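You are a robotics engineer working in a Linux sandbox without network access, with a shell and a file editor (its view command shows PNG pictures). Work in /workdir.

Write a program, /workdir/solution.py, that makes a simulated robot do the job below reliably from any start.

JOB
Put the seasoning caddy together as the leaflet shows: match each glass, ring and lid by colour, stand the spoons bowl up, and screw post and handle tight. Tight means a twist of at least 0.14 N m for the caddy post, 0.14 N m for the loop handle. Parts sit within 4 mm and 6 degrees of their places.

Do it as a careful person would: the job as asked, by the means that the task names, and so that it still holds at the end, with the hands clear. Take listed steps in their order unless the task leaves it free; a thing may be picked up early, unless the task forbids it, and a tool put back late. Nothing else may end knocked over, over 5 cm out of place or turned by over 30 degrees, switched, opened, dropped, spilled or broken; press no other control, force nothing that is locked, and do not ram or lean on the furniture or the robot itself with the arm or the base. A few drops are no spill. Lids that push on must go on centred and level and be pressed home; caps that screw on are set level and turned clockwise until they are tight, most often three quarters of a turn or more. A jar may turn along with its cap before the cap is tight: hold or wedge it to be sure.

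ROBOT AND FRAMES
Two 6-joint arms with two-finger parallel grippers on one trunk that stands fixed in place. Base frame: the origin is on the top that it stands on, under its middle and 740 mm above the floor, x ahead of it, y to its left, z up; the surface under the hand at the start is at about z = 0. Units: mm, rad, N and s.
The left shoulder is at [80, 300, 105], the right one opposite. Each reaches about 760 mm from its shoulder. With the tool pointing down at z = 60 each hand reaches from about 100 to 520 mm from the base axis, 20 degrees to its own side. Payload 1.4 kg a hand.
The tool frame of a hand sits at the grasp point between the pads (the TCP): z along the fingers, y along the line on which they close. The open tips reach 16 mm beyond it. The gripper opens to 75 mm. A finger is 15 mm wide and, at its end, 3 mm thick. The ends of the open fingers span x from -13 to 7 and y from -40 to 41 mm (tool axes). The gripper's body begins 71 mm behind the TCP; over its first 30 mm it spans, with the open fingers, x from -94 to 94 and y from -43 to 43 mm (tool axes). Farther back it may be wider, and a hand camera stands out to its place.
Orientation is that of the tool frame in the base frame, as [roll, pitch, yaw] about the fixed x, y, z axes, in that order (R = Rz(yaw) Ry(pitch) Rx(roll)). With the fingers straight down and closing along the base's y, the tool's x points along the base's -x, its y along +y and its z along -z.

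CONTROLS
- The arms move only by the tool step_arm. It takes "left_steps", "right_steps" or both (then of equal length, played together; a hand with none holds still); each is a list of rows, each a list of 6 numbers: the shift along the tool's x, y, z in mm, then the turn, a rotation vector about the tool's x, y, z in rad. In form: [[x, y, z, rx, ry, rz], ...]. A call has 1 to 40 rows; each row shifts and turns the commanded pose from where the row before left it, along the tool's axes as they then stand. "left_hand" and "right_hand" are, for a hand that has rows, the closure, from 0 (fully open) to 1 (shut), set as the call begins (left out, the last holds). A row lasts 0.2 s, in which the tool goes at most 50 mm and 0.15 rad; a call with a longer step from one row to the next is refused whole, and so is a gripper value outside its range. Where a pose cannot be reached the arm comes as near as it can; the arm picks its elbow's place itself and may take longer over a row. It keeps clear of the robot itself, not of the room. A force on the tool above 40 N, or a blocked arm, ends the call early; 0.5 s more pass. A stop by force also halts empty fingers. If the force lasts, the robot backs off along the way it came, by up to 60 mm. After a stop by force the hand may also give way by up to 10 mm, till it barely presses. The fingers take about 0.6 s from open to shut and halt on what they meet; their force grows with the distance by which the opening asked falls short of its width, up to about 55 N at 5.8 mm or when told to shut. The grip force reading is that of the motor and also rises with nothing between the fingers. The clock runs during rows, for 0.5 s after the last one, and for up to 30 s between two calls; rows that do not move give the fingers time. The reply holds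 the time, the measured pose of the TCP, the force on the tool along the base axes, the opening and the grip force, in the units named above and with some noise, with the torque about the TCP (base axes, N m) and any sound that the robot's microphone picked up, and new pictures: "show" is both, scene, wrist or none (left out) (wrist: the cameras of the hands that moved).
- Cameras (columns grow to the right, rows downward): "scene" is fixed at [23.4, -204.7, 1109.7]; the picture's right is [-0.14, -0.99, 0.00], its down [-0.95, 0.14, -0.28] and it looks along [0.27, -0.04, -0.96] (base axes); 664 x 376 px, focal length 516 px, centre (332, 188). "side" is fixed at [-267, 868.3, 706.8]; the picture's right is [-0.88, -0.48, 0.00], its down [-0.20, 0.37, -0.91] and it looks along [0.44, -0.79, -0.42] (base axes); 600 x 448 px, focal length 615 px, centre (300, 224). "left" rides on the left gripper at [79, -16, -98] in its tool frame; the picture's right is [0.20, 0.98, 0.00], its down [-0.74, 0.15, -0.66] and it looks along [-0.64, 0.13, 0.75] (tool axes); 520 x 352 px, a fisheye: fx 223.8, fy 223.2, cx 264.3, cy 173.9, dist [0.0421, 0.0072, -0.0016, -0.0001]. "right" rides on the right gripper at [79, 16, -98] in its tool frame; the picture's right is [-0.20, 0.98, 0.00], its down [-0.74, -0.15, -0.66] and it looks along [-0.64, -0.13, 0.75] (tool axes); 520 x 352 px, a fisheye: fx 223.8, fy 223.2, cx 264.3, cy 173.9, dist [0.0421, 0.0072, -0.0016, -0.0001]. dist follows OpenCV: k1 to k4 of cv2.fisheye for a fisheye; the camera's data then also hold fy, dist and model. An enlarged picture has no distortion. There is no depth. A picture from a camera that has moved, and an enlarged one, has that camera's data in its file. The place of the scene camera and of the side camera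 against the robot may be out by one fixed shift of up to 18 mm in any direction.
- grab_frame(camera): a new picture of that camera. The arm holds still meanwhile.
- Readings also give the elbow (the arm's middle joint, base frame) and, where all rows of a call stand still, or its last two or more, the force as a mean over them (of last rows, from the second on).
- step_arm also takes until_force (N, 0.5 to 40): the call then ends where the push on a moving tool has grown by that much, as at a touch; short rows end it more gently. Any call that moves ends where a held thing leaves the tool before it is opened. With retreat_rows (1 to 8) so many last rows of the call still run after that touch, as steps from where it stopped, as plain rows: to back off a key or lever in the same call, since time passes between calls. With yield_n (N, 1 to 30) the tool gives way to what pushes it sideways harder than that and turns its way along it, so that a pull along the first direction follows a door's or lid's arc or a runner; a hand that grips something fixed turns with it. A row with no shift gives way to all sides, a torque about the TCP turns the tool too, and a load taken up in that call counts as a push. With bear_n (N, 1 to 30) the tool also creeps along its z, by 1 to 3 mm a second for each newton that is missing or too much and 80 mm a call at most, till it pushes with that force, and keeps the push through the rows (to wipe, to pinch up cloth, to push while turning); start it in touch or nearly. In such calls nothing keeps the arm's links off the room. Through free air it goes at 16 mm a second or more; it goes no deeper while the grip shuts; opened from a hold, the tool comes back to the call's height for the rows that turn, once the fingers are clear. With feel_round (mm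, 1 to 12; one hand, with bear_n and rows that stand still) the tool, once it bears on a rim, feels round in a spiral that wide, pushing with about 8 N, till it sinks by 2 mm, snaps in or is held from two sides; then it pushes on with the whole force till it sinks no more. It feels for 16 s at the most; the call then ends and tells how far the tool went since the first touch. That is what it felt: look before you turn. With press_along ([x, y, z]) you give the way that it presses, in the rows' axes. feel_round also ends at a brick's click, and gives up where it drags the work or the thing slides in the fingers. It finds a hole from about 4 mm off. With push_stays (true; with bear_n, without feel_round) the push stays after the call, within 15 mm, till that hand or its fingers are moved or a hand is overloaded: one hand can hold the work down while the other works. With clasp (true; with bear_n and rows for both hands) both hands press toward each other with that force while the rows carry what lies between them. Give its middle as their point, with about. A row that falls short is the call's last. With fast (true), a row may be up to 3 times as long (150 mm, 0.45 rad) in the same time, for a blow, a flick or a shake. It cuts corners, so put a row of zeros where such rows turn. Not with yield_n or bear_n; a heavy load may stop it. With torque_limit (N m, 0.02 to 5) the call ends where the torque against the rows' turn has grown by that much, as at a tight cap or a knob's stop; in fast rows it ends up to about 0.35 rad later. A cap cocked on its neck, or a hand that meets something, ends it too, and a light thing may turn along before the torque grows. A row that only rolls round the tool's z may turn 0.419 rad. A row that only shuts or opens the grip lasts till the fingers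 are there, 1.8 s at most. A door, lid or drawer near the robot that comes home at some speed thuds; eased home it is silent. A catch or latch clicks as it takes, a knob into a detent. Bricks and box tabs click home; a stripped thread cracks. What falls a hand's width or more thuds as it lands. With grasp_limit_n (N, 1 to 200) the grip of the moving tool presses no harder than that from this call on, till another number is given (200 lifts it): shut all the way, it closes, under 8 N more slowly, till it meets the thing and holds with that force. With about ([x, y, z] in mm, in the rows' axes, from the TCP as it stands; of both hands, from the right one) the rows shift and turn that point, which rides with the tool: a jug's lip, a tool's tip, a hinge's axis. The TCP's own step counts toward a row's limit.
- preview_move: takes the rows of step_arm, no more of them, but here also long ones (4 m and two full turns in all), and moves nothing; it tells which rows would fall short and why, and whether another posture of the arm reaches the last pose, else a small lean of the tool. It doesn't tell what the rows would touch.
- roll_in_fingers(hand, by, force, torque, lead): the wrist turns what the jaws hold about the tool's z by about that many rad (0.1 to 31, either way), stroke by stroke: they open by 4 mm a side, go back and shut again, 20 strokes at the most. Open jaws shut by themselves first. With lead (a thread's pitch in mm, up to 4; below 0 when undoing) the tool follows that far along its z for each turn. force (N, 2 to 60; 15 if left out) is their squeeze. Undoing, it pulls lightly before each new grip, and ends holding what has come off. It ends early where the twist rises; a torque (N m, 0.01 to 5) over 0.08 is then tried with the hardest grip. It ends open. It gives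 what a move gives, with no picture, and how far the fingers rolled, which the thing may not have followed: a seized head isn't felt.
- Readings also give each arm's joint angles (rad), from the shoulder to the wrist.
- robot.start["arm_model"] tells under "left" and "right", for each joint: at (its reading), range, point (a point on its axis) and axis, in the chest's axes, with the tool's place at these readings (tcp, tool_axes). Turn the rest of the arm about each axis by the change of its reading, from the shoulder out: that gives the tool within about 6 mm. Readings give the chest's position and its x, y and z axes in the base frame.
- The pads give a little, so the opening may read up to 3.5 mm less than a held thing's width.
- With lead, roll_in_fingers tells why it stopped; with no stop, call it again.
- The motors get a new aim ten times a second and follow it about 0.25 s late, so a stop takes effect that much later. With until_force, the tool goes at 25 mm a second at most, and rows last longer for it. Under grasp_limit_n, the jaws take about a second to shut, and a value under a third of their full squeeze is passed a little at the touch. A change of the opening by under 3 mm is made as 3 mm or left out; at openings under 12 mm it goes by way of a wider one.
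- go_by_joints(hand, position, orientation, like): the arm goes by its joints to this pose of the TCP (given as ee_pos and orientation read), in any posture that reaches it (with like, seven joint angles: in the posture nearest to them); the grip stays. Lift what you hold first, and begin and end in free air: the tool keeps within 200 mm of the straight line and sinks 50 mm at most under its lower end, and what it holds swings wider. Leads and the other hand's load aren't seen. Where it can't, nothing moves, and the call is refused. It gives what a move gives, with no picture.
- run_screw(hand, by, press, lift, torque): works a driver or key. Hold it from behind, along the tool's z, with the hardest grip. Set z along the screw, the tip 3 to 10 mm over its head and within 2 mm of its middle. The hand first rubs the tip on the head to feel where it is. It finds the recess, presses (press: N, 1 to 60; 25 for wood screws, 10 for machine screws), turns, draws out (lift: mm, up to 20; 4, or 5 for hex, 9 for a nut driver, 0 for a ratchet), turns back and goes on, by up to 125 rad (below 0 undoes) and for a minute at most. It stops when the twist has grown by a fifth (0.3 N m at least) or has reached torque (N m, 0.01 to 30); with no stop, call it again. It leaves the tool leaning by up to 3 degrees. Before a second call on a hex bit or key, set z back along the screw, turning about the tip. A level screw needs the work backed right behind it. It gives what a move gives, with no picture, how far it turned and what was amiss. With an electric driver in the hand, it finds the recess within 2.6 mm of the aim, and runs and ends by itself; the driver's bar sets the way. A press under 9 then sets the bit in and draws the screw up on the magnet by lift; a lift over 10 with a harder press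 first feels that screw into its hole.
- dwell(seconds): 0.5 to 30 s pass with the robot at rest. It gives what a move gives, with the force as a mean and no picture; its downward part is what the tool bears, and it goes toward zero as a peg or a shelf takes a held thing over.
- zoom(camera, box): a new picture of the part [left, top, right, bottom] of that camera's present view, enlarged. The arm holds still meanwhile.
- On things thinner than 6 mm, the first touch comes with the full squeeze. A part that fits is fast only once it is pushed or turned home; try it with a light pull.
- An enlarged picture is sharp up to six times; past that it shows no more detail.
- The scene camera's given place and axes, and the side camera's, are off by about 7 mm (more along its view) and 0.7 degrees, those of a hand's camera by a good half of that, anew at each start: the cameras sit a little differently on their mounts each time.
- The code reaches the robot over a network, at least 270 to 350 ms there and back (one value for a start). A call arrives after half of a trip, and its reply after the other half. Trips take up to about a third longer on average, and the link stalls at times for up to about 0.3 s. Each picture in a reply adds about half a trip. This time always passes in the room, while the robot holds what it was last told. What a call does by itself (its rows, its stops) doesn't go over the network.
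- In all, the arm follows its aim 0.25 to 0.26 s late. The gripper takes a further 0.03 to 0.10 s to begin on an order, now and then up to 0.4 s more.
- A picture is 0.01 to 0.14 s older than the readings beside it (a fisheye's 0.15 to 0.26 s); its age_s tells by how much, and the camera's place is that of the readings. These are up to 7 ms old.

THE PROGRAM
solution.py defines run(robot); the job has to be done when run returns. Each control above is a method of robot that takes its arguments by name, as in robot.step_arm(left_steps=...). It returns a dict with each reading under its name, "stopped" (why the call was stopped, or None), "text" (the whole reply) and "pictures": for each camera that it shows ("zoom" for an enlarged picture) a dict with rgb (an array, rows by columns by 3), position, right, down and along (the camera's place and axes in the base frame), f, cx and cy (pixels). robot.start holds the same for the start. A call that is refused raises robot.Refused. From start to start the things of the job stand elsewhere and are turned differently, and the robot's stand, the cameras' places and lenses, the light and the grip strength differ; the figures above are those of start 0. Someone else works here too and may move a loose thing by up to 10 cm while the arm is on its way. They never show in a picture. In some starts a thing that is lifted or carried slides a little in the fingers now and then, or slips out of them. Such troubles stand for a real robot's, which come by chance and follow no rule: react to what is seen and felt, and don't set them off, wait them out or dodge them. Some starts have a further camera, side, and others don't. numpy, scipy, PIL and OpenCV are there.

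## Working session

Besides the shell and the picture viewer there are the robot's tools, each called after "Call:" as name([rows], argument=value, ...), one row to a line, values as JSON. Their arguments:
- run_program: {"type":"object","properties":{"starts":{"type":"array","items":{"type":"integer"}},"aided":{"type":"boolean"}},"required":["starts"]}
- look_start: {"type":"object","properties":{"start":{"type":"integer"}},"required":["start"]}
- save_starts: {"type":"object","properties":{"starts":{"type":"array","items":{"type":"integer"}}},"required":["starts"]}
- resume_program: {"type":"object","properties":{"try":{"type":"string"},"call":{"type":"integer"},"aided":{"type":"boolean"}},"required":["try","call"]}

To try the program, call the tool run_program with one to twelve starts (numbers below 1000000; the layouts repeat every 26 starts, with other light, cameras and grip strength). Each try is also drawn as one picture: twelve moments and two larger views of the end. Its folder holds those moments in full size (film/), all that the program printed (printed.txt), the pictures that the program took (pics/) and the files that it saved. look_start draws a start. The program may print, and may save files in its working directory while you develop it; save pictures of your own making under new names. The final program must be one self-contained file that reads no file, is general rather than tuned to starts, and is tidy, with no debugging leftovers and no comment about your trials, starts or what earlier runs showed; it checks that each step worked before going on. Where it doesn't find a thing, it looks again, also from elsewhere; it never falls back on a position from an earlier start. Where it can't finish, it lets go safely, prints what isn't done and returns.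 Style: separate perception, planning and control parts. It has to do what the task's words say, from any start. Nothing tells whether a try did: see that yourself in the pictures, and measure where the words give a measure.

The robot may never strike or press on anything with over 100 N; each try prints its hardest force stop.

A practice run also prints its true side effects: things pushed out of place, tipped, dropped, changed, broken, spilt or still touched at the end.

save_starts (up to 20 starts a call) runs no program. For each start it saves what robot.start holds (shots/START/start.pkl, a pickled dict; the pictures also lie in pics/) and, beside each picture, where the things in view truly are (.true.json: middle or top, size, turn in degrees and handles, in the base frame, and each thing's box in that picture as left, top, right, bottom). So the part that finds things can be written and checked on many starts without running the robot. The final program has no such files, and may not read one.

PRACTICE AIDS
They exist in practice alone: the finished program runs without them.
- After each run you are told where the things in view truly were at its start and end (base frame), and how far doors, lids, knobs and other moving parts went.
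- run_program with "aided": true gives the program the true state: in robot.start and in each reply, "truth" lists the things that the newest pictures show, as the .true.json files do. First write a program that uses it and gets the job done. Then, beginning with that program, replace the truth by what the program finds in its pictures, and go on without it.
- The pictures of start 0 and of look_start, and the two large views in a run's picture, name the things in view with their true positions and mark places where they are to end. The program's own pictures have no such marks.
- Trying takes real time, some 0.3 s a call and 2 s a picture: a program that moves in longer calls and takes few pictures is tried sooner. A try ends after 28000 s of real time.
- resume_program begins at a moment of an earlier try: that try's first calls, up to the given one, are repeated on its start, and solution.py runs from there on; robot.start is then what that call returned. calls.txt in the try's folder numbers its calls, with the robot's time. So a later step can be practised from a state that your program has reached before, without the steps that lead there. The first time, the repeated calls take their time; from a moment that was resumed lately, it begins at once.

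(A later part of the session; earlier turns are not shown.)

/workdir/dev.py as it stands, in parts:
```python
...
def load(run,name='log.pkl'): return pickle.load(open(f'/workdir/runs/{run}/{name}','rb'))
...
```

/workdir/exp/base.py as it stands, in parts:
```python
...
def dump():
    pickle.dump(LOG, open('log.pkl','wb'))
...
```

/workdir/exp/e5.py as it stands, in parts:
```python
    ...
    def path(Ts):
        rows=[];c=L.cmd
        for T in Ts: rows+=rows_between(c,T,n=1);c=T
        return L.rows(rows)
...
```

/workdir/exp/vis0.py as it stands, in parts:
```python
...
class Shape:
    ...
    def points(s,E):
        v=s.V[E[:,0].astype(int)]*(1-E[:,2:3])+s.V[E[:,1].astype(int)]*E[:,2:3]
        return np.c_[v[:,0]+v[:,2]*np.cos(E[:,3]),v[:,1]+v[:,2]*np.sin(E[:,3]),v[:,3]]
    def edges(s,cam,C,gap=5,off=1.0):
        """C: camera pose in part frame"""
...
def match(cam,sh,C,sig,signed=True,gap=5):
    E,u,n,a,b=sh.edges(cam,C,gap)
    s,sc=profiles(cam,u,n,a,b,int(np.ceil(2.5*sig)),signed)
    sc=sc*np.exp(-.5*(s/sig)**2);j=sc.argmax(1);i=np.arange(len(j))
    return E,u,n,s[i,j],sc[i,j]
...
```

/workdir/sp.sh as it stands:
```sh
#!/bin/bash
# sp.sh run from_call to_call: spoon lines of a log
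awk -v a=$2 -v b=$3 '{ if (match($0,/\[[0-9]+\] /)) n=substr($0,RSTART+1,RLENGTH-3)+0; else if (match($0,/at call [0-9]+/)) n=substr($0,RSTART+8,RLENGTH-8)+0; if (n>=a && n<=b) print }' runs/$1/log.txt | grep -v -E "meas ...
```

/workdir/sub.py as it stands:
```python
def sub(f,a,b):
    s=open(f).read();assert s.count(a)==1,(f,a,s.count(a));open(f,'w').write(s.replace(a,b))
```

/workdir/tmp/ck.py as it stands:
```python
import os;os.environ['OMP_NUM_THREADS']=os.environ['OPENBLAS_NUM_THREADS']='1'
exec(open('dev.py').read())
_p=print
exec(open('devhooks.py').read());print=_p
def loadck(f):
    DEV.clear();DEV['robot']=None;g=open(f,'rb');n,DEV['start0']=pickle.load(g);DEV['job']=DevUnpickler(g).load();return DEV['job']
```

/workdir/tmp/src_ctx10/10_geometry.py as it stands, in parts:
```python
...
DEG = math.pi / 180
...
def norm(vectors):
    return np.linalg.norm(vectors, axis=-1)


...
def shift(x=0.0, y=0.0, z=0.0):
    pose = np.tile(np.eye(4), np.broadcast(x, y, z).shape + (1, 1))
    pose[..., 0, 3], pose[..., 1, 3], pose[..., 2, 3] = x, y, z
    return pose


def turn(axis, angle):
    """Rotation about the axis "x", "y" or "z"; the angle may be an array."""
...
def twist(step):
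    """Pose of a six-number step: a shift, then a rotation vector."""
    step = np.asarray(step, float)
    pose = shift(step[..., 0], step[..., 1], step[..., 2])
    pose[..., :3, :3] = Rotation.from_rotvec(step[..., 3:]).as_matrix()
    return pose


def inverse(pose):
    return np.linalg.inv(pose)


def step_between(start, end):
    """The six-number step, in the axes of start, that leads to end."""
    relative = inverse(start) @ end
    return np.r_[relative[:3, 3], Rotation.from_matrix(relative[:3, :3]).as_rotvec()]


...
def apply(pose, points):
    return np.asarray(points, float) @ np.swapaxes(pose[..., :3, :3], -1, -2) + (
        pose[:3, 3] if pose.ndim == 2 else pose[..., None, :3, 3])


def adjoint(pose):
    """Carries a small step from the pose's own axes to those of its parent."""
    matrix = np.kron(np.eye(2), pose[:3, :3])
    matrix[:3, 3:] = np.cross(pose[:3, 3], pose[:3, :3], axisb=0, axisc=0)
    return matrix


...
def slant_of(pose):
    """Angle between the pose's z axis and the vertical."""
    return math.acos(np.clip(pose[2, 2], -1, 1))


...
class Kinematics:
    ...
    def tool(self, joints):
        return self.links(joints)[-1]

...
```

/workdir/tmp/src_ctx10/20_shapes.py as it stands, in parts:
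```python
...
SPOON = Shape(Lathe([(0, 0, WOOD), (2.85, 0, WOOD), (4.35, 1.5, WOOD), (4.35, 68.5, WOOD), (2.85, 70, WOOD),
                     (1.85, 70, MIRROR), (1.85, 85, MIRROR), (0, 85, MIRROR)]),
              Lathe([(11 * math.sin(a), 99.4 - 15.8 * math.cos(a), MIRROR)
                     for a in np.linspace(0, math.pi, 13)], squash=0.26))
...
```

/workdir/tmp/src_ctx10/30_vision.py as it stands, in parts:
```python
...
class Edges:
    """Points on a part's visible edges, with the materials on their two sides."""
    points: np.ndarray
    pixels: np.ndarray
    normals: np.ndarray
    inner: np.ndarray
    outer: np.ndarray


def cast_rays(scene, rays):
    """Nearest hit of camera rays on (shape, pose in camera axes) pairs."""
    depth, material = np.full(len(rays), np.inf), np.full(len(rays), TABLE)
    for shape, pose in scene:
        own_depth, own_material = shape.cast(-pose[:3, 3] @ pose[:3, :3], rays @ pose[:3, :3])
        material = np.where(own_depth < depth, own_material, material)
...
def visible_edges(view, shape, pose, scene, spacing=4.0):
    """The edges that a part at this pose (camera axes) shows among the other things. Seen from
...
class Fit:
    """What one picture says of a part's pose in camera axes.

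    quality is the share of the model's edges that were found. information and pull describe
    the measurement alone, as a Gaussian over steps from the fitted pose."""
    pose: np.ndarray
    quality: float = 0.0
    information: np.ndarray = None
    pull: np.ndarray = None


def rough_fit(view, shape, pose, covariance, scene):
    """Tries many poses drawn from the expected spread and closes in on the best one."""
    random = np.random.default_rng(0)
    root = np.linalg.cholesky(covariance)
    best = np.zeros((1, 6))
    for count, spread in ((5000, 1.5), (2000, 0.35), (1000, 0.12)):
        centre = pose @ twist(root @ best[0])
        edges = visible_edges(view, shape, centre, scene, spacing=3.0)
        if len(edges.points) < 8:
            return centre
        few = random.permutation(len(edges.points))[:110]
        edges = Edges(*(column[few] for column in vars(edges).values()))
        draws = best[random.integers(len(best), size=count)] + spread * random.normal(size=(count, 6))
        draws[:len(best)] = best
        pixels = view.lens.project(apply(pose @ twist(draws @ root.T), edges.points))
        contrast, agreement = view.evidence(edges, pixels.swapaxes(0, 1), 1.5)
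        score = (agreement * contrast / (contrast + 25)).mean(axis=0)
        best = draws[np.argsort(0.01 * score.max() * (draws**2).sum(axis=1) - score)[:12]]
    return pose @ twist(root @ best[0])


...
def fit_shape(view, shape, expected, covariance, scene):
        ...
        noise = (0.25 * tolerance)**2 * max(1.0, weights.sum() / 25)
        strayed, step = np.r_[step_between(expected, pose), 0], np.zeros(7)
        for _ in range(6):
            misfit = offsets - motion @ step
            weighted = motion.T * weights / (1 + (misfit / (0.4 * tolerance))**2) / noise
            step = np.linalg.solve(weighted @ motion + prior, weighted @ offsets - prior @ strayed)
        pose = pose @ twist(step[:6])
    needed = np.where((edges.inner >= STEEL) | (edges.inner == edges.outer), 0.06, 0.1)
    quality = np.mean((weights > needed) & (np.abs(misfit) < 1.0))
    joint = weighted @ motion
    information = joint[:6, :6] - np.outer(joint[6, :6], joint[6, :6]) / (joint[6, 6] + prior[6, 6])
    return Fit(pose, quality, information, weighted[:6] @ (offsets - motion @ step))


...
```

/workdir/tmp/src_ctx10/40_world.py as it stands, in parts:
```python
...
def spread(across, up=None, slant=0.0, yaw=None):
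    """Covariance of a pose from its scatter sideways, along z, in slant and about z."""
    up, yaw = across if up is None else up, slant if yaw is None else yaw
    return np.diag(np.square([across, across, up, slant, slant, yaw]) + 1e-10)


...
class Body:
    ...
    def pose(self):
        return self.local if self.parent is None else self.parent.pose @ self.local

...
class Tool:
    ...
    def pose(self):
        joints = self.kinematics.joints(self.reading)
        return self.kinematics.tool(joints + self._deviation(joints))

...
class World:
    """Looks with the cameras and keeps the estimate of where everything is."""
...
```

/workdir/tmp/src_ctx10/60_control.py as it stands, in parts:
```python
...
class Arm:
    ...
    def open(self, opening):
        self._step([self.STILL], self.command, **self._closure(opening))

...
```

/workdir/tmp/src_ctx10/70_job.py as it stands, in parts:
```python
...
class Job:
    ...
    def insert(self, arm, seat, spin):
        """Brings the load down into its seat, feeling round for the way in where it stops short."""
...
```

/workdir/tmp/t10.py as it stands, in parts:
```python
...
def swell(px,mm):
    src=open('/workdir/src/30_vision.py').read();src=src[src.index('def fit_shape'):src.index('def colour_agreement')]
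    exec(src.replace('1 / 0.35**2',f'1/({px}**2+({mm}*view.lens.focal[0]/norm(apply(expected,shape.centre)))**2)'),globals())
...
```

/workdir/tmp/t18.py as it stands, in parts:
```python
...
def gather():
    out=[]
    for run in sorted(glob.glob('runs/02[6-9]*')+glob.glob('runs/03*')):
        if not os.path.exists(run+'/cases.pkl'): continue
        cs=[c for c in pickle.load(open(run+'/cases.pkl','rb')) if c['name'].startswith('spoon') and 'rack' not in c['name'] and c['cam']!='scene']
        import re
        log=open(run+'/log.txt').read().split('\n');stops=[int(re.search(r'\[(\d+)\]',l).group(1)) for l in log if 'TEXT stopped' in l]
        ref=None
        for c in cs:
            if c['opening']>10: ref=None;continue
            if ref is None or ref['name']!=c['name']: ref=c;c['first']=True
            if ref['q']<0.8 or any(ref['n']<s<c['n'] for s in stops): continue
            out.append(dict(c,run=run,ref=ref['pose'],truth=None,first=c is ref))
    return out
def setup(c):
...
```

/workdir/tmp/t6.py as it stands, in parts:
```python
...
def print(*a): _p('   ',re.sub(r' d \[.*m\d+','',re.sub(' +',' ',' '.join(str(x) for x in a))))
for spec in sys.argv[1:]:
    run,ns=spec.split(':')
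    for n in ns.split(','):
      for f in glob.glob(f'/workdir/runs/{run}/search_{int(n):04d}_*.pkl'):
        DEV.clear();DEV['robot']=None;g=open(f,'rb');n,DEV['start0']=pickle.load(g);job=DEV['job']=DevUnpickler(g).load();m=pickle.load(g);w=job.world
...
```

```bash
cd /workdir && cat > tmp/t21.py <<'E'
exec(open('tmp/t18.py').read().split("if __name__")[0])
fit_shape=_fit_shape
cs=[c for c in pickle.load(open('tmp/spooncases.pkl','rb')) if not(c['run'].endswith('30_start30') and c['n']>730)]
def one(c):
    view,others=setup(c);tool=inverse(c['mount']);local=inverse(tool)@c['ref'];pinch=apply(local,[0,0,65])
    carry=adjoint(inverse(local)@shift(*pinch));mk=lambda v:carry@np.diag(np.square(v))@carry.T
    out=[]
    for sw,slide,jolt in ((0,0,0),(0,0,1),(6,0,1),(-6,0,1),(-11,0,1),(11,0,1),(3,3,0),(-3,-3,0)):
        exp=tool@shift(*pinch)@turn('y',sw*DEG)@shift(*-pinch)@local@shift(z=slide)
        sight,dist=np.r_[inverse(exp)[:3,3],0,0,0],norm(exp[:3,3])
        cov=mk([.5,.15,.4,.25*DEG,.7*DEG,0])+spread(0,yaw=1.5*DEG)+0.003**2*np.outer(sight,sight)+spread(0.0007*dist,slant=.001*DEG*dist)+jolt*mk([.2,0,.8,0,6*DEG,0])
        extra=mk([.8,.1,1.2,.3*DEG,1.5*DEG,0])+spread(0,yaw=.5*DEG)
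        fit=fit_shape(view,SPOON,exp,cov+.64*extra,others)
        if fit.information is None: out.append(np.nan);continue
        if OLD:
            if fit.quality<.77:
                w=fit_shape(view,SPOON,exp,cov+25*extra,others);fit=w if w.quality>fit.quality+.05 else fit
        else: fit=CHOOSE(fit,lambda:fit_shape(view,SPOON,exp,cov+25*extra,others))
        def weigh(C):
            pull=fit.pull+fit.information@step_between(exp,fit.pose);after=np.linalg.inv(np.linalg.inv(C)+fit.information)
            return after@pull,.5*(pull@after@pull-np.linalg.slogdet(np.eye(6)+C@fit.information)[1])
        size=max(World.DISTURBANCES,key=lambda k:k[1]+weigh(cov+k[0]**2*extra)[1])[0]
        post=exp@twist(weigh(cov+size**2*extra)[0]) if fit.quality>=.52 else exp
        out.append(norm((inverse(c['ref'])@post)[:2,3]))
    e=visible_edges(view,SPOON,c['ref'],others);return out,view.lens.focal[0]/norm(c['ref'][:3,3]),(e.points[:,2]<1).sum()
OLD='merit' not in Fit.__dataclass_fields__
def CHOOSE(fit,wider):
    if min(fit.quality,fit.merit)<.77:
        w=wider();fit=w if w.merit>fit.merit+.05 else fit
    return fit
if len(sys.argv)>1: exec(sys.argv[1])
if __name__=='__main__':
    with Pool(2) as p: R=p.map(one,cs)
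    E=np.array([r[0] for r in R]);sc=np.array([r[1] for r in R]);end=np.array([r[2] for r in R]);first=np.array([c['first'] for c in cs])
    pickle.dump((E,sc,end),open('tmp/t21.pkl','wb'))
    for name,m in (('close',first),('wide, end seen',~first&(end>=2)),('wide, end hidden',~first&(end<2))):
        print(name,m.sum(),'px/mm %.1f'%np.median(sc[m]));print('  median',np.nanmedian(E[m],0),'\n  >2.5mm',(E[m]>2.5).sum(0),' >5mm',(E[m]>5).sum(0))
    print([c['run'][5:]+':%d'%c['n'] for c,e,k in zip(cs,E,end) if k>=2 and (e[:2]>3.5).any()])
    print([(c['run'][5:]+':%d'%c['n'],e.round(0).tolist()) for c,e in zip(cs,E) if c['first'] and (e>3.5).any()][:8])
E
time python3 tmp/t21.py
```

```text
close 48 px/mm 2.8
  median [0.09 0.13 0.14 0.16 1.14 0.6  2.62 2.7 ] 
  >2.5mm [ 0  2  3  2 11 11 29 31]  >5mm [0 0 1 1 2 5 0 0]
wide, end seen 24 px/mm 1.1
  median [0.7  1.29 1.07 1.44 1.52 1.22 3.22 3.  ] 
  >2.5mm [ 2  5  5  7 10  5 17 19]  >5mm [0 3 2 4 6 2 2 2]
wide, end hidden 120 px/mm 1.1
  median [0.66 1.87 1.62 2.31 2.6  1.82 2.67 3.07] 
  >2.5mm [ 8 44 40 52 61 44 72 75]  >5mm [ 4 16 13 22 34 18  4  5]
['029_start35:708', '029_start35:711', '029_start35:713', '030_start28:501']
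[('026_start4:40', [0.0, 0.0, 0.0, 1.0, 3.0, 5.0, 2.0, 2.0]), ('028_start37:509', [1.0, 3.0, 2.0, 6.0, 6.0, 1.0, 1.0, 3.0]), ('028_start38:532', [0.0, 0.0, 0.0, 2.0, 3.0, 0.0, 3.0, 4.0]), ('029_start35:557', [0.0, 0.0, 2.0, 0.0, 2.0, 5.0, 3.0, 3.0]), ('029_start35:642', [0.0, 1.0, 1.0, 3.0, 5.0, 1.0, 2.0, 4.0]), ('030_start30:559', [0.0, 0.0, 0.0, 0.0, 4.0, 0.0, 3.0, 3.0]), ('030_start30:652', [0.0, 0.0, 4.0, 0.0, 0.0, 4.0, 3.0, 3.0]), ('030_start30:680', [0.0, 0.0, 0.0, 0.0, 0.0, 6.0, 3.0, 3.0])]
real	1m50.698s
user	3m30.684s
sys	0m2.172s
```

```bash
cd /workdir && cat > tmp/edit18.py <<'E'
from sub import sub
f='src/30_vision.py'
sub(f,'''    inner: np.ndarray
    outer: np.ndarray

''','''    inner: np.ndarray
    outer: np.ndarray

    def shares(self):
        """Weights that give edges of a rare direction, like the end of a stick, their due."""
        weights = 1 / (np.exp(8 * (self.normals @ self.normals.T - 1)).mean(axis=1) + 0.03)
        return weights / weights.sum()

''')
sub(f,'''    quality is the share of the model's edges that were found. information and pull describe
    the measurement alone, as a Gaussian over steps from the fitted pose."""
    pose: np.ndarray
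    quality: float = 0.0
''','''    quality is the share of the model's edges that were found, and merit the same with all their
    directions counting alike. information and pull describe the measurement alone, as a Gaussian
    over steps from the fitted pose."""
    pose: np.ndarray
    quality: float = 0.0
    merit: float = 0.0
''')
sub(f,'''        score = (agreement * contrast / (contrast + 25)).mean(axis=0)
''','''        score = edges.shares() @ (agreement * contrast / (contrast + 25))
''')
sub(f,'''    quality = np.mean((weights > needed) & (np.abs(misfit) < 1.0))
''','''    found = (weights > needed) & (np.abs(misfit) < 1.0)
''')
sub(f,'''    return Fit(pose, quality, information, weighted[:6] @ (offsets - motion @ step))''',
'''    return Fit(pose, found.mean(), edges.shares() @ found, information, weighted[:6] @ (offsets - motion @ step))''')
E
cat sub.py; python3 -c "import sys;sys.path.insert(0,'/workdir');exec(open('tmp/edit18.py').read())" && time python3 tmp/t21.py
```

```text
def sub(f,a,b):
    s=open(f).read();assert s.count(a)==1,(f,a,s.count(a));open(f,'w').write(s.replace(a,b))
close 48 px/mm 2.8
  median [0.11 0.33 2.71 0.17 1.28 2.37 2.32 2.55] 
  >2.5mm [ 1  9 25  2 15 23 23 25]  >5mm [ 0  4 12  0  2 14  1  1]
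wide, end seen 24 px/mm 1.1
  median [0.79 1.26 1.29 1.28 1.61 1.45 2.31 2.89] 
  >2.5mm [ 3  5  6  5  8  5 10 14]  >5mm [1 2 2 3 4 2 1 2]
wide, end hidden 120 px/mm 1.1
  median [0.63 1.75 1.68 2.31 2.62 1.63 2.25 2.8 ] 
  >2.5mm [10 41 40 53 60 43 52 61]  >5mm [ 2 16 13 19 32 18 10 11]
['029_start35:708', '029_start35:711', '029_start35:713', '030_start30:559', '030_start30:652', '030_start30:730', '030_start36:523', '030_start36:739']
[('026_start11:73', [0.0, 0.0, 4.0, 2.0, 3.0, 5.0, 2.0, 5.0]), ('026_start11:118', [1.0, 1.0, 1.0, 1.0, 1.0, 1.0, 3.0, 7.0]), ('026_start4:40', [0.0, 5.0, 5.0, 1.0, 3.0, 5.0, 4.0, 3.0]), ('026_start4:171', [1.0, 1.0, 5.0, 1.0, 4.0, 1.0, 2.0, 3.0]), ('027_start11:42', [0.0, 0.0, 0.0, 0.0, 2.0, 5.0, 3.0, 3.0]), ('027_start11:165', [1.0, 1.0, 4.0, 1.0, 1.0, 1.0, 4.0, 2.0]), ('028_start29:648', [1.0, 0.0, 7.0, 1.0, 5.0, 7.0, 3.0, 3.0]), ('028_start37:509', [1.0, 4.0, 1.0, 5.0, 12.0, 8.0, 4.0, 3.0])]
real	2m17.283s
user	4m23.811s
sys	0m2.180s
```

```bash
cd /workdir && cp tmp/src_ctx10/30_vision.py src/ && python3 - <<'E'
s=open('tmp/t18.py').read()
s=s.replace("""            if ref['q']<0.8 or any(ref['n']<s<c['n'] for s in stops): continue
""","""            if ref['q']<0.8: continue
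            c['after']=any(ref['n']<s<c['n'] for s in stops);P=c['camera']@ref['pose']
            ts=[t for t in c['truth'] if t['name']=='seasoning spoon']
            if c['after']:
                if not ts: continue
                t=min(ts,key=lambda t:norm(apply(P,[0,0,57.5])-t['centre']))
                if abs(t['tilt']-slant_of(P)/DEG)>1.0 or abs(t['centre'][2]-apply(P,[0,0,57.5])[2])>1.5 or c['lens']['focal'][0]<600: continue
""")
open('tmp/t18.py','w').write(s)
s=open('tmp/t21.py').read()
s=s.replace("if not(c['run'].endswith('30_start30') and c['n']>730)]","if not(c['run'].endswith('30_start30') and c['n']>730) and (c['first'] or c['after'])]")
s=s.replace("(('close',first),('wide, end seen',~first&(end>=2)),('wide, end hidden',~first&(end<2)))","(('rack',first),('caddy, end seen',~first&(end>=2)),('caddy, end hidden',~first&(end<2)))")
open('tmp/t21.py','w').write(s)
E
python3 tmp/t18.py | head -1; python3 - <<'E'
import pickle
cs=pickle.load(open('/workdir/tmp/spooncases.pkl','rb'));print([c['run'][5:]+':%d'%c['n'] for c in cs if c['after']],[round(c['lens']['focal'][0]) for c in cs if c['first']][:10])
E
time python3 tmp/t21.py
```

```text
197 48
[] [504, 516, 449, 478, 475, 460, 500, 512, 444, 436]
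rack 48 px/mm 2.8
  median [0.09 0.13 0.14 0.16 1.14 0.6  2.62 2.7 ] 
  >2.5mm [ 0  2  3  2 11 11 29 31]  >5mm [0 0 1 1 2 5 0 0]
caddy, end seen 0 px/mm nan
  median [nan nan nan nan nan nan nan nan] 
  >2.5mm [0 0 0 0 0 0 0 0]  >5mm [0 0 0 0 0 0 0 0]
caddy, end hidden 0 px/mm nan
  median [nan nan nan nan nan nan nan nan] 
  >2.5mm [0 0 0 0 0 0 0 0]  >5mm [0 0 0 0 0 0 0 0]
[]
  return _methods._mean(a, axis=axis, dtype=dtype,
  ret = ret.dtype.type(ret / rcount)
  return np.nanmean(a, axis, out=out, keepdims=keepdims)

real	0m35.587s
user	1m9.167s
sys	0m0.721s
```

```bash
cd /workdir && python3 - <<'E'
s=open('tmp/t18.py').read()
s=s.replace("or c['lens']['focal'][0]<600: continue","or any(f\"[{c['n']}] measure\" in l and 'foot' in l for l in log): continue")
open('tmp/t18.py','w').write(s)
E
python3 tmp/t18.py | head -1; time python3 tmp/t21.py 2>/dev/null | head -10; python3 - <<'E'
import pickle
cs=pickle.load(open('/workdir/tmp/spooncases.pkl','rb'));print(' '.join(c['run'][4+1:]+':%d'%c['n'] for c in cs if c['after']))
E
```

```text
211 48
rack 48 px/mm 2.8
  median [0.09 0.13 0.14 0.16 1.14 0.6  2.62 2.7 ] 
  >2.5mm [ 0  2  3  2 11 11 29 31]  >5mm [0 0 1 1 2 5 0 0]
caddy, end seen 6 px/mm 2.3
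  median [0.47 0.46 0.44 0.42 0.55 0.43 2.65 2.27] 
  >2.5mm [0 1 0 1 1 0 3 3]  >5mm [0 1 0 1 1 0 0 0]
caddy, end hidden 8 px/mm 2.3
  median [1.61 1.57 1.57 1.51 1.41 1.54 3.57 1.37] 
  >2.5mm [1 1 1 1 1 1 6 2]  >5mm [0 0 0 0 1 0 0 1]
['030_start28:511']
027_start11:85 027_start11:103 027_start11:120 027_start11:138 028_start37:568 028_start37:615 028_start38:569 028_start38:577 029_start31:604 029_start35:655 030_start28:511 030_start28:680 030_start30:607 030_start30:623
real	0m47.203s
user	1m31.578s
sys	0m0.811s
```

```bash
cd /workdir && python3 -c "import sys;sys.path.insert(0,'/workdir');exec(open('tmp/edit18.py').read())" && sed -i 's/score = edges.shares() @ (agreement/score = (BLEND*edges.shares()+(1-BLEND)\/len(few)) @ (agreement/' src/30_vision.py && cat > tmp/t21.py <<'E'
exec(open('tmp/t18.py').read().split("if __name__")[0])
fit_shape=_fit_shape
cs=[c for c in pickle.load(open('tmp/spooncases.pkl','rb')) if not(c['run'].endswith('30_start30') and c['n']>730) and not(c['run'].endswith('29_start35') and c['n']>705)]
SC=((0,0),(3,0),(-3,0),(7,0),(-7,0),(11,0),(-11,0),(0,3))
def one(c):
    global BLEND
    view,others=setup(c);tool=inverse(c['mount']);local=inverse(tool)@c['ref'];pinch=apply(local,[0,0,65])
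    e=visible_edges(view,SPOON,c['ref'],others);end=(e.points[:,2]<1).sum()
    if end<2 and not c['after']: return None
    carry=adjoint(inverse(local)@shift(*pinch));mk=lambda v:carry@np.diag(np.square(v))@carry.T
    out=[]
    for sw,slide in SC:
        exp=tool@shift(*pinch)@turn('y',sw*DEG)@shift(*-pinch)@local@shift(z=slide)
        sight,dist=np.r_[inverse(exp)[:3,3],0,0,0],norm(exp[:3,3])
        cov=mk([.5,.15,.4,.25*DEG,.7*DEG,0])+spread(0,yaw=1.5*DEG)+0.003**2*np.outer(sight,sight)+spread(0.0007*dist,slant=.001*DEG*dist)
        extra=mk([.8,.1,1.2,.3*DEG,1.5*DEG,0])+spread(0,yaw=.5*DEG);jolt=mk([.2,0,.8,0,6*DEG,0])
        fits=[]
        for BLEND,C in ((0,.64*extra),(0,25*extra),(1,25*extra),(0,jolt),(.5,jolt),(1,jolt)):
            fit=fit_shape(view,SPOON,exp,cov+C,others)
            if fit.information is None: fits.append((0,0,9,9));continue
            def weigh(C):
                pull=fit.pull+fit.information@step_between(exp,fit.pose);after=np.linalg.inv(np.linalg.inv(C)+fit.information)
                return after@pull,.5*(pull@after@pull-np.linalg.slogdet(np.eye(6)+C@fit.information)[1])
            errs=[]
            for X in (extra,jolt/16):
                size=max(World.DISTURBANCES,key=lambda k:k[1]+weigh(cov+k[0]**2*X)[1])[0]
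                errs.append(norm((inverse(c['ref'])@exp@twist(weigh(cov+size**2*X)[0]))[:2,3]))
            fits.append((fit.quality,fit.merit,*errs))
        out.append(fits)
    return out,'rack' if c['first'] else 'hidden' if end<2 else 'close' if c['after'] else 'wide',c['run'][5:]+':%d'%c['n']
if __name__=='__main__':
    with Pool(2) as p: R=[r for r in p.map(one,cs,1) if r]
    pickle.dump(R,open('tmp/t21.pkl','wb'))
E
time python3 tmp/t21.py; cat > tmp/t22.py <<'E'
import pickle,numpy as np
R=pickle.load(open('tmp/t21.pkl','rb'));A=np.array([r[0] for r in R]);K=np.array([r[1] for r in R])
def pick(alts,key,margin,col=2):
    best=A[:,:,0].copy()
    for a in alts: m=A[:,:,a,key]>np.maximum(best[...,key],A[:,:,0,key]+margin);best[m]=A[:,:,a][m]
    return best[...,col]
def show(n,E): print('%-22s'%n,*[f"{k}{(K==k).sum()} {(E[K==k]>2.5).sum(0)}" for k in('rack','close','wide','hidden')])
show('narrow',A[:,:,0,2]);show('old',pick([1],0,.05));show('old jolt',A[:,:,3,3])
for m in(.04,.08):
  for alts in([1],[2],[3],[4],[5],[3,5],[1,5]): show(f'merit {alts} {m}',pick(alts,1,m,3 if min(alts)>2 else 2))
E
python3 tmp/t22.py
```

```text
narrow                 rack22 [ 0  0 11 19 21 21 21  0] close6 [0 0 0 5 6 6 6 1] wide21 [ 0  5  3 17 19 19 19  3] hidden8 [1 1 2 2 8 8 8 3]
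old                    rack22 [ 0  0 11  7 20  2 20  8] close6 [0 0 0 1 2 1 3 0] wide21 [ 1  3  4  4 10  4 14  4] hidden8 [1 1 2 2 4 1 4 3]
old jolt               rack22 [0 0 0 3 1 6 1 0] close6 [1 0 1 0 1 1 1 5] wide21 [0 2 3 3 4 4 6 5] hidden8 [1 1 1 1 1 1 1 6]
merit [1] 0.04         rack22 [ 1  0 13  6 18  2 19 14] close6 [0 0 0 1 1 1 1 0] wide21 [ 1  3  3  3  8  4 11  4] hidden8 [1 1 1 1 3 1 3 1]
merit [2] 0.04         rack22 [ 2  0 12 18 19 17 19  9] close6 [0 0 0 1 1 1 1 1] wide21 [0 2 2 4 5 4 6 2] hidden8 [1 1 1 1 1 1 3 1]
merit [3] 0.04         rack22 [0 0 0 3 4 7 4 0] close6 [0 0 0 0 1 2 2 4] wide21 [0 2 2 4 5 5 7 2] hidden8 [1 1 1 1 1 1 1 4]
merit [4] 0.04         rack22 [0 0 0 5 3 9 8 0] close6 [0 0 0 0 1 2 1 3] wide21 [0 2 2 4 5 5 6 4] hidden8 [1 1 1 1 1 1 1 4]
merit [5] 0.04         rack22 [0 0 0 6 1 8 6 1] close6 [0 0 0 1 0 1 1 3] wide21 [0 2 1 4 3 5 6 4] hidden8 [1 1 1 1 1 1 1 4]
merit [3, 5] 0.04      rack22 [0 0 0 3 0 6 4 1] close6 [0 0 0 0 0 2 1 4] wide21 [0 2 1 4 3 5 6 4] hidden8 [1 1 1 1 1 1 1 4]
merit [1, 5] 0.04      rack22 [ 0  0  0  4  1  2  8 13] close6 [0 0 0 1 0 0 0 0] wide21 [1 2 1 3 3 3 6 4] hidden8 [1 1 1 1 1 1 3 1]
merit [1] 0.08         rack22 [ 0  0 11  7 19  2 19 11] close6 [0 0 0 1 1 1 1 0] wide21 [ 1  3  3  4  8  4 11  4] hidden8 [1 1 1 1 4 1 3 1]
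merit [2] 0.08         rack22 [ 2  0 10 18 19 17 19  7] close6 [0 0 0 1 1 1 1 1] wide21 [0 2 2 4 6 4 6 2] hidden8 [1 1 1 1 2 1 3 1]
merit [3] 0.08         rack22 [0 0 1 3 6 7 7 0] close6 [0 0 0 1 1 2 2 3] wide21 [0 2 2 5 5 5 8 2] hidden8 [1 1 1 1 2 1 1 4]
merit [4] 0.08         rack22 [ 0  0  0  6  5 10 10  0] close6 [0 0 0 1 1 2 2 3] wide21 [0 2 2 5 5 5 7 3] hidden8 [1 1 1 1 2 1 1 4]
merit [5] 0.08         rack22 [0 0 0 7 3 8 8 1] close6 [0 0 0 1 0 2 1 3] wide21 [0 2 1 5 5 5 7 3] hidden8 [1 1 1 1 2 1 1 4]
merit [3, 5] 0.08      rack22 [0 0 0 3 3 6 6 1] close6 [0 0 0 1 0 2 1 3] wide21 [0 2 1 5 4 5 7 3] hidden8 [1 1 1 1 2 1 1 4]
merit [1, 5] 0.08      rack22 [ 0  0  0  4  3  2  9 11] close6 [0 0 0 1 0 1 0 0] wide21 [1 2 1 4 5 3 6 4] hidden8 [1 1 1 1 2 1 3 1]
real	3m33.492s
user	6m56.102s
sys	0m1.832s
```

```bash
cd /workdir && python3 - <<'E'
from sub import sub
sub('src/30_vision.py',"    return Fit(pose, found.mean(), edges.shares() @ found,","    global ENDS;ENDS=(edges.points[:,2]<1.4).sum(),(found&(edges.points[:,2]<1.4)).sum(),weights[edges.points[:,2]<1.4]@found[edges.points[:,2]<1.4]\n    return Fit(pose, found.mean(), edges.shares() @ found,")
s=open('tmp/t21.py').read()
s=s.replace("end=(e.points[:,2]<1).sum()","end=(e.points[:,2]<1.4).sum()").replace("fits.append((0,0,9,9))","fits.append((0,0,9,9,0,0,0))").replace("fit.merit,*errs)","fit.merit,*errs,*ENDS)")
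s=s.replace("if end<2 and not c['after']: return None","if end<1 and not c['after'] and c['n']%5: return None").replace("'hidden' if end<2","'hidden' if end<1")
open('tmp/t21.py','w').write(s)
E
time python3 tmp/t21.py; cat > tmp/t22.py <<'E'
import pickle,numpy as np
np.set_printoptions(linewidth=200,precision=2,suppress=True)
R=pickle.load(open('tmp/t21.pkl','rb'));A=np.array([r[0] for r in R]);K=np.array([r[1] for r in R])
def show(n,E): print('%-22s'%n,*[f"{k}{(K==k).sum()} {(E[K==k]>2.5).sum(0)}" for k in('rack','close','wide','hidden')])
P=np.abs(np.array([0,3,-3,7,-7,11,-11,0]))*1.13
ends=A[...,6]/np.maximum(A[...,4],1)
for k in('rack','close','wide'):
    m=K==k;print(k,'n end',np.median(A[m,0,0,4]),'end weight when right',np.percentile(ends[m][A[m][...,2]<1.5],[5,10,25,50,75]),'when wrong',np.percentile(ends[m][A[m][...,2]>4],[50,75,90,95,99]))
def pick(alts,thr,margin):
    best=np.broadcast_to(P,A.shape[:2]).copy();top=np.full(A.shape[:2],-1.)
    for a in alts:
        v=A[:,:,a,1]+ends[:,:,a]-margin*(a>0);m=(ends[:,:,a]>thr)&(v>top)&(A[:,:,a,0]>.52);best[m]=A[:,:,a,2 if a<3 else 3][m];top[m]=v[m]
    return best
show('narrow',A[:,:,0,2])
for thr in(.05,.1,.15):
  for alts in([0,1],[0,2],[0,3],[0,5],[0,1,5]): show(f'{alts} {thr}',pick(alts,thr,.08))
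E
python3 tmp/t22.py
```

```text
rack n end 4.0 end weight when right [0.   0.   0.   0.19 0.21] when wrong [0.   0.19 0.29 0.33 0.35]
close n end 4.0 end weight when right [0.34 0.46 0.47 0.5  0.6 ] when wrong [0.   0.   0.   0.02 0.18]
wide n end 2.0 end weight when right [0.09 0.24 0.45 0.51 0.59] when wrong [0.   0.   0.36 0.52 0.61]
narrow                 rack27 [ 0  1 13 24 26 26 26  0] close6 [0 0 0 5 6 6 6 1] wide23 [ 0  5  3 19 21 21 21  3] hidden31 [ 2 17 20 24 31 31 31  5]
[0, 1] 0.05            rack27 [ 0  5 24 12 23  7 24  1] close6 [0 0 0 1 1 0 1 0] wide23 [ 1  3  5  3  9  4 10  2] hidden31 [ 0 30 31 30 31 30 31  0]
[0, 2] 0.05            rack27 [ 0  5 23 23 24 22 24  2] close6 [0 0 0 1 1 1 1 1] wide23 [0 3 4 4 5 4 6 2] hidden31 [ 0 30 31 30 31 30 31  0]
[0, 3] 0.05            rack27 [ 0  5  8  8 13 12 14  0] close6 [0 0 0 1 1 1 1 3] wide23 [0 2 3 4 5 4 7 4] hidden31 [ 0 30 31 30 31 31 31  0]
[0, 5] 0.05            rack27 [ 0  5  7 12 11 13 17  1] close6 [0 0 0 1 0 0 0 3] wide23 [0 2 2 4 2 4 5 6] hidden31 [ 0 30 31 30 31 31 31  0]
[0, 1, 5] 0.05         rack27 [ 0  5  7  9 10  7 17  1] close6 [0 0 0 1 0 0 0 0] wide23 [1 2 2 4 2 3 5 3] hidden31 [ 0 30 31 30 31 30 31  0]
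[0, 1] 0.1             rack27 [ 0  5 24 12 23  7 24  1] close6 [0 0 0 1 1 0 1 0] wide23 [ 1  3  6  3  9  4 10  2] hidden31 [ 0 30 31 30 31 30 31  0]
[0, 2] 0.1             rack27 [ 0  5 23 23 24 22 24  2] close6 [0 0 0 1 1 1 1 1] wide23 [0 3 5 4 5 4 6 2] hidden31 [ 0 30 31 30 31 30 31  0]
[0, 3] 0.1             rack27 [ 0  5  8  8 15 12 14  0] close6 [0 0 0 1 1 1 1 3] wide23 [0 2 4 4 6 4 7 4] hidden31 [ 0 30 31 30 31 31 31  0]
[0, 5] 0.1             rack27 [ 0  5  7 12 13 13 18  1] close6 [0 0 0 1 0 0 0 3] wide23 [0 2 3 4 3 4 5 6] hidden31 [ 0 30 31 30 31 31 31  0]
[0, 1, 5] 0.1          rack27 [ 0  5  7  9 12  7 18  1] close6 [0 0 0 1 0 0 0 0] wide23 [1 2 3 4 3 3 5 3] hidden31 [ 0 30 31 30 31 30 31  0]
[0, 1] 0.15            rack27 [ 0  5 24 12 23  7 24  1] close6 [0 0 0 1 1 0 1 0] wide23 [ 1  4  6  3  9  4 10  2] hidden31 [ 0 30 31 30 31 30 31  0]
[0, 2] 0.15            rack27 [ 0  5 23 23 24 22 24  1] close6 [0 0 0 1 1 1 1 1] wide23 [0 3 5 4 6 4 7 2] hidden31 [ 0 30 31 30 31 30 31  0]
[0, 3] 0.15            rack27 [ 0  5  9  8 16 12 18  0] close6 [0 0 0 1 1 1 1 3] wide23 [0 3 4 4 6 4 7 4] hidden31 [ 0 30 31 30 31 31 31  0]
[0, 5] 0.15            rack27 [ 0  5  8 12 15 13 19  1] close6 [0 0 0 1 0 0 0 3] wide23 [0 3 3 4 3 4 5 6] hidden31 [ 0 30 31 30 31 31 31  0]
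[0, 1, 5] 0.15         rack27 [ 0  5  8  9 14  7 19  1] close6 [0 0 0 1 0 0 0 0] wide23 [1 3 3 4 3 3 5 3] hidden31 [ 0 30 31 30 31 30 31  0]
real	4m49.562s
user	9m29.474s
sys	0m3.266s
```

```bash
cd /workdir && cat > tmp/t23.py <<'E'
exec(open('tmp/t21.py').read().split("def one")[0])
BLEND=0
def one(c):
    view,others=setup(c);tool=inverse(c['mount']);local=inverse(tool)@c['ref'];pinch=apply(local,[0,0,65])
    e=visible_edges(view,SPOON,c['ref'],others);end=e.points[:,2]<1.4
    if end.sum()<1: return None
    carry=adjoint(inverse(local)@shift(*pinch));mk=lambda v:carry@np.diag(np.square(v))@carry.T
    out=[]
    for sw,slide in SC:
        exp=tool@shift(*pinch)@turn('y',sw*DEG)@shift(*-pinch)@local@shift(z=slide)
        sight,dist=np.r_[inverse(exp)[:3,3],0,0,0],norm(exp[:3,3])
        cov=mk([.5,.15,.4,.25*DEG,.7*DEG,0])+spread(0,yaw=1.5*DEG)+0.003**2*np.outer(sight,sight)+spread(0.0007*dist,slant=.001*DEG*dist)
        extra=mk([.8,.1,1.2,.3*DEG,1.5*DEG,0])+spread(0,yaw=.5*DEG)
        fits=[]
        for a in (0,3,-3,6,-6,9,-9,12,-12):
            fit=fit_shape(view,SPOON,tool@shift(*pinch)@turn('y',a*DEG)@shift(*-pinch)@inverse(tool)@exp,cov,others)
            if fit.information is None: fits.append((0,0,9,0,0,0));continue
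            def weigh(C):
                pull=fit.pull+fit.information@step_between(exp,fit.pose);after=np.linalg.inv(np.linalg.inv(C)+fit.information)
                return after@pull,.5*(pull@after@pull-np.linalg.slogdet(np.eye(6)+C@fit.information)[1])
            size=max(World.DISTURBANCES,key=lambda k:k[1]+weigh(cov+k[0]**2*extra)[1])[0]
            fits.append((fit.quality,fit.merit,norm((inverse(c['ref'])@exp@twist(weigh(cov+size**2*extra)[0]))[:2,3]),*ENDS))
        out.append(fits)
    return out,'wood' if (e.outer[end]==WOOD).any() else 'close' if c['after'] or c['first'] else 'wide',c['run'][5:]+':%d'%c['n']
if __name__=='__main__':
    with Pool(2) as p: R=[r for r in p.map(one,cs,1) if r]
    pickle.dump(R,open('tmp/t23.pkl','wb'))
E
time python3 tmp/t23.py; cat > tmp/t24.py <<'E'
import pickle,numpy as np
np.set_printoptions(linewidth=200,precision=2,suppress=True)
R=pickle.load(open('tmp/t23.pkl','rb'));A=np.array([r[0] for r in R]);K=np.array([r[1] for r in R])
P=np.abs(np.array([0,3,-3,7,-7,11,-11,0]))*1.13;ang=np.abs([0,3,-3,6,-6,9,-9,12,-12])
ends=A[...,5]/np.maximum(A[...,3],1)
for thr in(.1,.2,.3):
 for pen in(.005,.015):
  v=np.where((ends>thr)&(A[...,0]>.52),A[...,0]+ends-pen*ang,-1);k=v.argmax(-1);E=np.take_along_axis(A[...,2],k[...,None],-1)[...,0];none=v.max(-1)<0
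  print(thr,pen,*[f"\n   {k}{(K==k).sum()} wrong {((E>2.5)&~none)[K==k].sum(0)} none {none[K==k].sum(0)}" for k in('wood','close','wide')],end='\n' if pen>.01 else '\n')
print([(r[2],r[1],e.round(0).tolist()) for r,e,n in zip(R,E,none) if ((e>2.5)&~n)[:7].any()])
E
python3 tmp/t24.py
```

```text
0.1 0.005 
   wood22 wrong [ 2  4  2  4  5  9  0 14] none [1 1 1 1 6 3 3 0] 
   close8 wrong [0 0 0 0 0 0 0 7] none [0 0 0 0 0 0 0 0] 
   wide21 wrong [0 3 2 2 1 2 3 9] none [0 0 0 0 0 0 1 0]
0.1 0.015 
   wood22 wrong [ 1  4  1  4  4  9  0 14] none [1 1 1 1 6 3 3 0] 
   close8 wrong [0 0 0 0 0 0 0 7] none [0 0 0 0 0 0 0 0] 
   wide21 wrong [0 3 2 2 1 3 3 9] none [0 0 0 0 0 0 1 0]
0.2 0.005 
   wood22 wrong [5 5 3 4 4 7 0 7] none [ 8  8 11  5 13 10  8 11] 
   close8 wrong [0 0 0 0 0 0 0 7] none [0 0 0 0 0 0 0 0] 
   wide21 wrong [0 3 2 2 1 2 3 9] none [0 0 0 0 0 0 1 0]
0.2 0.015 
   wood22 wrong [5 5 3 4 4 7 0 7] none [ 8  8 11  5 13 10  8 11] 
   close8 wrong [0 0 0 0 0 0 0 7] none [0 0 0 0 0 0 0 0] 
   wide21 wrong [0 3 2 2 1 3 3 9] none [0 0 0 0 0 0 1 0]
0.3 0.005 
   wood22 wrong [1 1 1 2 0 1 0 0] none [20 20 20 19 21 20 21 21] 
   close8 wrong [0 0 0 0 0 0 0 7] none [0 0 0 0 0 0 0 0] 
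   wide21 wrong [0 3 2 2 1 2 2 9] none [2 2 2 2 2 2 3 2]
0.3 0.015 
   wood22 wrong [1 1 1 2 0 1 0 0] none [20 20 20 19 21 20 21 21] 
   close8 wrong [0 0 0 0 0 0 0 7] none [0 0 0 0 0 0 0 0] 
   wide21 wrong [0 3 2 2 1 3 2 9] none [2 2 2 2 2 2 3 2]
[('027_start11:44', 'wide', [2.0, 3.0, 3.0, 3.0, 3.0, 3.0, 3.0, 5.0]), ('028_start29:580', 'wide', [2.0, 3.0, 3.0, 3.0, 2.0, 4.0, 11.0, 6.0]), ('029_start32:641', 'wide', [1.0, 3.0, 1.0, 1.0, 1.0, 3.0, 1.0, 5.0]), ('030_start30:730', 'wood', [0.0, 3.0, 3.0, 4.0, 7.0, 11.0, 10.0, 0.0]), ('030_start36:739', 'wood', [5.0, 6.0, 3.0, 7.0, 7.0, 8.0, 12.0, 0.0]), ('030_start36:744', 'wide', [1.0, 2.0, 1.0, 2.0, 1.0, 2.0, 3.0, 3.0])]
real	1m20.423s
user	2m35.691s
sys	0m1.518s
```

```bash
cd /workdir && python3 - <<'E'
s=open('tmp/t23.py').read()
s=s.replace("    if end.sum()<1: return None","    if end.sum()<1 or (e.outer[end]==WOOD).any(): return None")
s=s.replace("for sw,slide in SC:","for sw,slide in ((0,0),(4,0),(-4,0),(-8,0),(0,2),(0,4),(0,6),(4,-4)):")
s=s.replace("for a in (0,3,-3,6,-6,9,-9,12,-12):","for a,t in itertools.product((0,3,-3,6,-6,9,-9),(0,-2.5,-5,2.5)):").replace("@inverse(tool)@exp,cov","@inverse(tool)@exp@shift(z=t),cov")
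open('tmp/t23.py','w').write(s)
E
time python3 tmp/t23.py; cat > tmp/t24.py <<'E'
import pickle,numpy as np,itertools
np.set_printoptions(linewidth=200,precision=2,suppress=True)
R=pickle.load(open('tmp/t23.pkl','rb'));A=np.array([r[0] for r in R]);K=np.array([r[1] for r in R])
ang,sl=np.abs(np.array(list(itertools.product((0,3,-3,6,-6,9,-9),(0,-2.5,-5,2.5))))).T
ends=A[...,5]/np.maximum(A[...,3],1)
for name,base in (('q',A[...,0]),('merit',A[...,1]),('merit+end',A[...,1]+.3*ends)):
 for pen in(.002,.008):
  v=np.where((ends>.2)&(A[...,0]>.52),base-pen*(ang+sl),-1);k=v.argmax(-1);E=np.take_along_axis(A[...,2],k[...,None],-1)[...,0];none=v.max(-1)<0
  print(name,pen,*[f"   {k}{(K==k).sum()} wrong {((E>2.5)&~none)[K==k].sum(0)} none {none[K==k].sum()}" for k in('close','wide')])
E
python3 tmp/t24.py
```

```text
q 0.002    close8 wrong [0 0 1 0 1 1 1 1] none 1    wide21 wrong [0 2 3 2 3 4 5 3] none 1
q 0.008    close8 wrong [0 0 0 0 0 1 1 0] none 1    wide21 wrong [0 2 3 2 4 4 6 4] none 1
merit 0.002    close8 wrong [0 0 0 0 0 0 0 0] none 1    wide21 wrong [0 2 4 2 1 3 5 5] none 1
merit 0.008    close8 wrong [0 0 0 0 0 0 0 0] none 1    wide21 wrong [0 2 3 2 1 3 5 6] none 1
merit+end 0.002    close8 wrong [0 0 0 0 0 0 0 0] none 1    wide21 wrong [0 2 4 1 1 3 5 3] none 1
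merit+end 0.008    close8 wrong [0 0 0 0 0 0 0 0] none 1    wide21 wrong [0 2 4 1 2 3 5 3] none 1
real	2m38.535s
user	5m9.634s
sys	0m1.505s
```

```bash
cd /workdir && cp tmp/src_ctx10/30_vision.py src/ && grep -l -E "spoon . has slipped|left the tool" runs/*/log.txt 2>/dev/null | while read f; do grep -H -E -A1 "left the tool" $f | grep -v "^--" | cut -c1-170 | grep -i -B1 spoon; done | head -20; python3 - <<'E'
import glob,re
# opening changes while something is held
for f in sorted(glob.glob('/workdir/runs/02[1-9]*/trace.txt')+glob.glob('/workdir/runs/03*/trace.txt')):
    prev={}
    for l in open(f):
        m=re.match(r'(\d+) step_arm .* (left|right) rows \d+ (\{.*\}) pos .* open ([\d.]+)',l)
        if not m: continue
        n,h,o,w=m.groups();w=float(w)
        if '_hand' in o: prev[h]=w if 'grasp_limit' in o else None;continue
        if prev.get(h) and abs(w-prev[h])>0.7: print(f.split('/')[-2],n,prev[h],'->',w,end=' | ');prev[h]=w
E
```

```text
021_start2 348 58.3 -> 32.8 | 021_start2 349 32.8 -> 0.0 | 022_start0 250 58.2 -> 10.5 | 022_start12 173 58.3 -> 21.1 | 022_start3 40 20.7 -> 0.0 | 023_start3 42 20.7 -> 0.0 | 023_start3 269 55.1 -> 20.5 | 023_start3 289 54.6 -> 20.3 | 024_start10 19 26.1 -> 0.0 | 024_start4 352 17.6 -> 0.0 | 024_start8 294 55.5 -> 40.5 | 025_start2 187 54.7 -> 41.0 | 028_start37 24 25.7 -> 24.6 | 028_start37 168 55.0 -> 0.0 | 028_start37 353 58.5 -> 56.2 | 029_start27 117 25.7 -> 24.8 | 029_start31 242 54.8 -> 19.5 | 029_start31 648 7.5 -> 0.0 | 029_start32 599 10.4 -> 9.7 | 029_start35 165 55.0 -> 42.9 | 029_start35 365 53.4 -> 36.2 | 030_start36 73 20.9 -> 0.0 | 030_start36 473 58.3 -> 55.1 | 
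```

```bash
cd /workdir && cat tmp/t6.py; grep -E "^\s+\[(536|722|723|724|725|726|727|728|729|730)\] search" runs/030_start36/log.txt | cut -c1-700; ./sp.sh 030_start36 716 941 | grep -E "search scene|pick|Trouble" | cut -c1-150 | awk 'NR<=16'
```

```text
"""replay saved searches: t6.py run:n,n ... ; draws tmp/v*.jpg"""
exec(open('tmp/ck.py').read())
import re
def print(*a): _p('   ',re.sub(r' d \[.*m\d+','',re.sub(' +',' ',' '.join(str(x) for x in a))))
for spec in sys.argv[1:]:
    run,ns=spec.split(':')
    for n in ns.split(','):
      for f in glob.glob(f'/workdir/runs/{run}/search_{int(n):04d}_*.pkl'):
        DEV.clear();DEV['robot']=None;g=open(f,'rb');n,DEV['start0']=pickle.load(g);job=DEV['job']=DevUnpickler(g).load();m=pickle.load(g);w=job.world
        DEV['robot']=type('R',(),dict(n=n,truth=m['truth']))();th=[t for t in w.things if t.name==m['thing']][0]
        for t in w.things: t.__dict__.setdefault('dropped',t is th)
        for t in w.things: t.__dict__.setdefault('colour',.45 if 'lid' in t.name else .2);t.__dict__.setdefault('home',None)
        if th.home is None:
            if th in w.spoons: th.home=w.rack,shift(RACK_HOLES[w.spoons.index(th)],0,RACK_FLOOR)@turn('z',math.pi/2)
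            if th is w.post: th.home=w.stand,shift(-math.copysign(STAND_PLACE,w.stand.pose[0,0]),0,STAND_TOP)
        w.small_parts=[w.post,w.handle,*w.spoons]
        for t in w.glasses.values(): t.lying=88*DEG
        for t in w.lids.values(): t.lying=138*DEG
        v=View(cv2.imdecode(m['png'],1),Lens(**m['lens']),m['table'],w.cameras[m['name']].pose[2,:3])
        os.chdir('/workdir/tmp');w.search(m['name'],v,th);os.chdir('/workdir')
   [536] search scene spoon 4: ok q 0.89 0.54 0.51 0.39 0.21 0.42 0.42 0.36 0.46 0.00 0.00 0.07 0.14 0.10 0.60 0.32 c [0.25 0.36 0.34 0.18 0.   0.33 0.12 0.   0.   0.18 0.09 0.19 0.02] a [0.   0.56 0.65 0.91 0.95 0.6  0.79 0.   0.   0.86 0.57 0.76 0.75] d [-3.5  1.4 -2. ] [ 0.7 -0.8 24.3] m5 slant 0.0 T[ 428 -389   63] y-55 t0 err[195.7 207.1  -5.5]
   [725] search scene spoon 2: ok q 0.66 0.43 0.56 0.47 0.82 0.86 0.84 0.53 0.53 0.29 0.84 0.67 0.69 0.74 0.70 0.00 0.25 0.36 0.06 c [0.54 0.69 0.72 0.38 0.77 0.82 0.57 0.78 0.34 0.8  0.51 0.22 0.04] a [0.   0.73 0.8  0.   0.78 0.83 0.77 0.83 0.72 0.72 0.57 0.75 0.84] d [ 1.5 -4.3 -3.1] [-0.1 -3.7  0. ] m0 slant 90.0 T[ 293 -366    4] y95 t90 err[ 6.9  6.6 -0.3]
   [728] search right spoon 2: ok q 0.20 0.13 0.89 0.89 0.38 0.38 c [0.2  0.16 0.9  0.7 ] a [0.61 0.83 0.56 0.69] d [-1.1  0.5  1.9] [ 0.9 -2.6 -0.8] m2 slant 90.8 T[ 293 -366    4] y95 t90 err[7.3 7.5 0.1]
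Trouble: dropped on purpose.
 [725] search scene spoon 2: q … d [1.5 -4.3 -3.1] [-0.1 -3.7 0.] m0 slant 90.0 T[293 -366 4] y95 t90 err[6.9 6.6 -0.3]
pick spoon 1 right [0 0 65] 8.7 283 30 7.2
pick spoon 4 right [0 0 65] 8.7 80 40 8.0
Trouble: the spoon 4 is not seen where it should be.
 [770] search scene spoon 4: NO q … d [-0.2 -0.1 0.1] [0. -0.2 0.] m0 slant 19.4 T[295 -426 36] y70 t90 err[-234.1 -107.7 237.1]
 [776] search scene spoon 4: NO q … d [-0.6 2.5 -0.7] [4.2 -0.4 -8.3] m3 slant 19.4 T[295 -426 36] y70 t90 err[-234.1 -107.7 237.1]
 [784] search scene spoon 4: NO q … d [2.1 29. -7.3] [0.1 -15.2 0.] m10 slant 19.5 T[295 -426 36] y70 t90 err[-232.9 -106.9 237.8]
 [793] search scene spoon 4: NO q … d [-0.8 3.1 -1.5] [4.4 -1.7 -9.7] m4 slant 19.5 T[295 -426 36] y70 t90 err[-232.9 -106.9 237.8]
 [803] search scene spoon 4: NO q … d [-1.7 3.2 -1.9] [5.2 -1.9 -6.6] m5 slant 19.4 T[295 -426 36] y70 t90 err[-232.8 -107.5 237.1]
 [812] search scene spoon 4: NO q … d [-1.1 3.7 -1.6] [4.9 -1.9 -9.8] m5 slant 19.4 T[295 -426 36] y70 t90 err[-232.5 -107.3 237.]
 [821] search scene spoon 4: NO q … d [0.8 0.8 0.2] [0. -1.5 -0.] m0 slant 19.4 T[295 -426 36] y70 t90 err[-232.5 -107.4 237.]
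Trouble: the spoon 4 is not seen where it should be.
 [831] search scene spoon 4: NO q … d [-2.5 2.9 -1.8] [5.9 -1.8 -3.4] m6 slant 19.4 T[295 -426 36] y70 t90 err[-232.6 -107.4 237.]
 [840] search scene spoon 4: NO q … d [-0.2 3.1 -1.] [4. -1. -7.7] m3 slant 19.4 T[295 -426 36] y70 t90 err[-232.6 -107.4 237.]
 [846] search scene spoon 4: q … d [3.2 0.4 -0.4] [3.9 -2.1 -7.2] m4 slant 0.0 T[394 17 78] y60 t0 err[245.5 -197.4 -20.5]
```

View /workdir/runs/030_start36/v0536.jpg

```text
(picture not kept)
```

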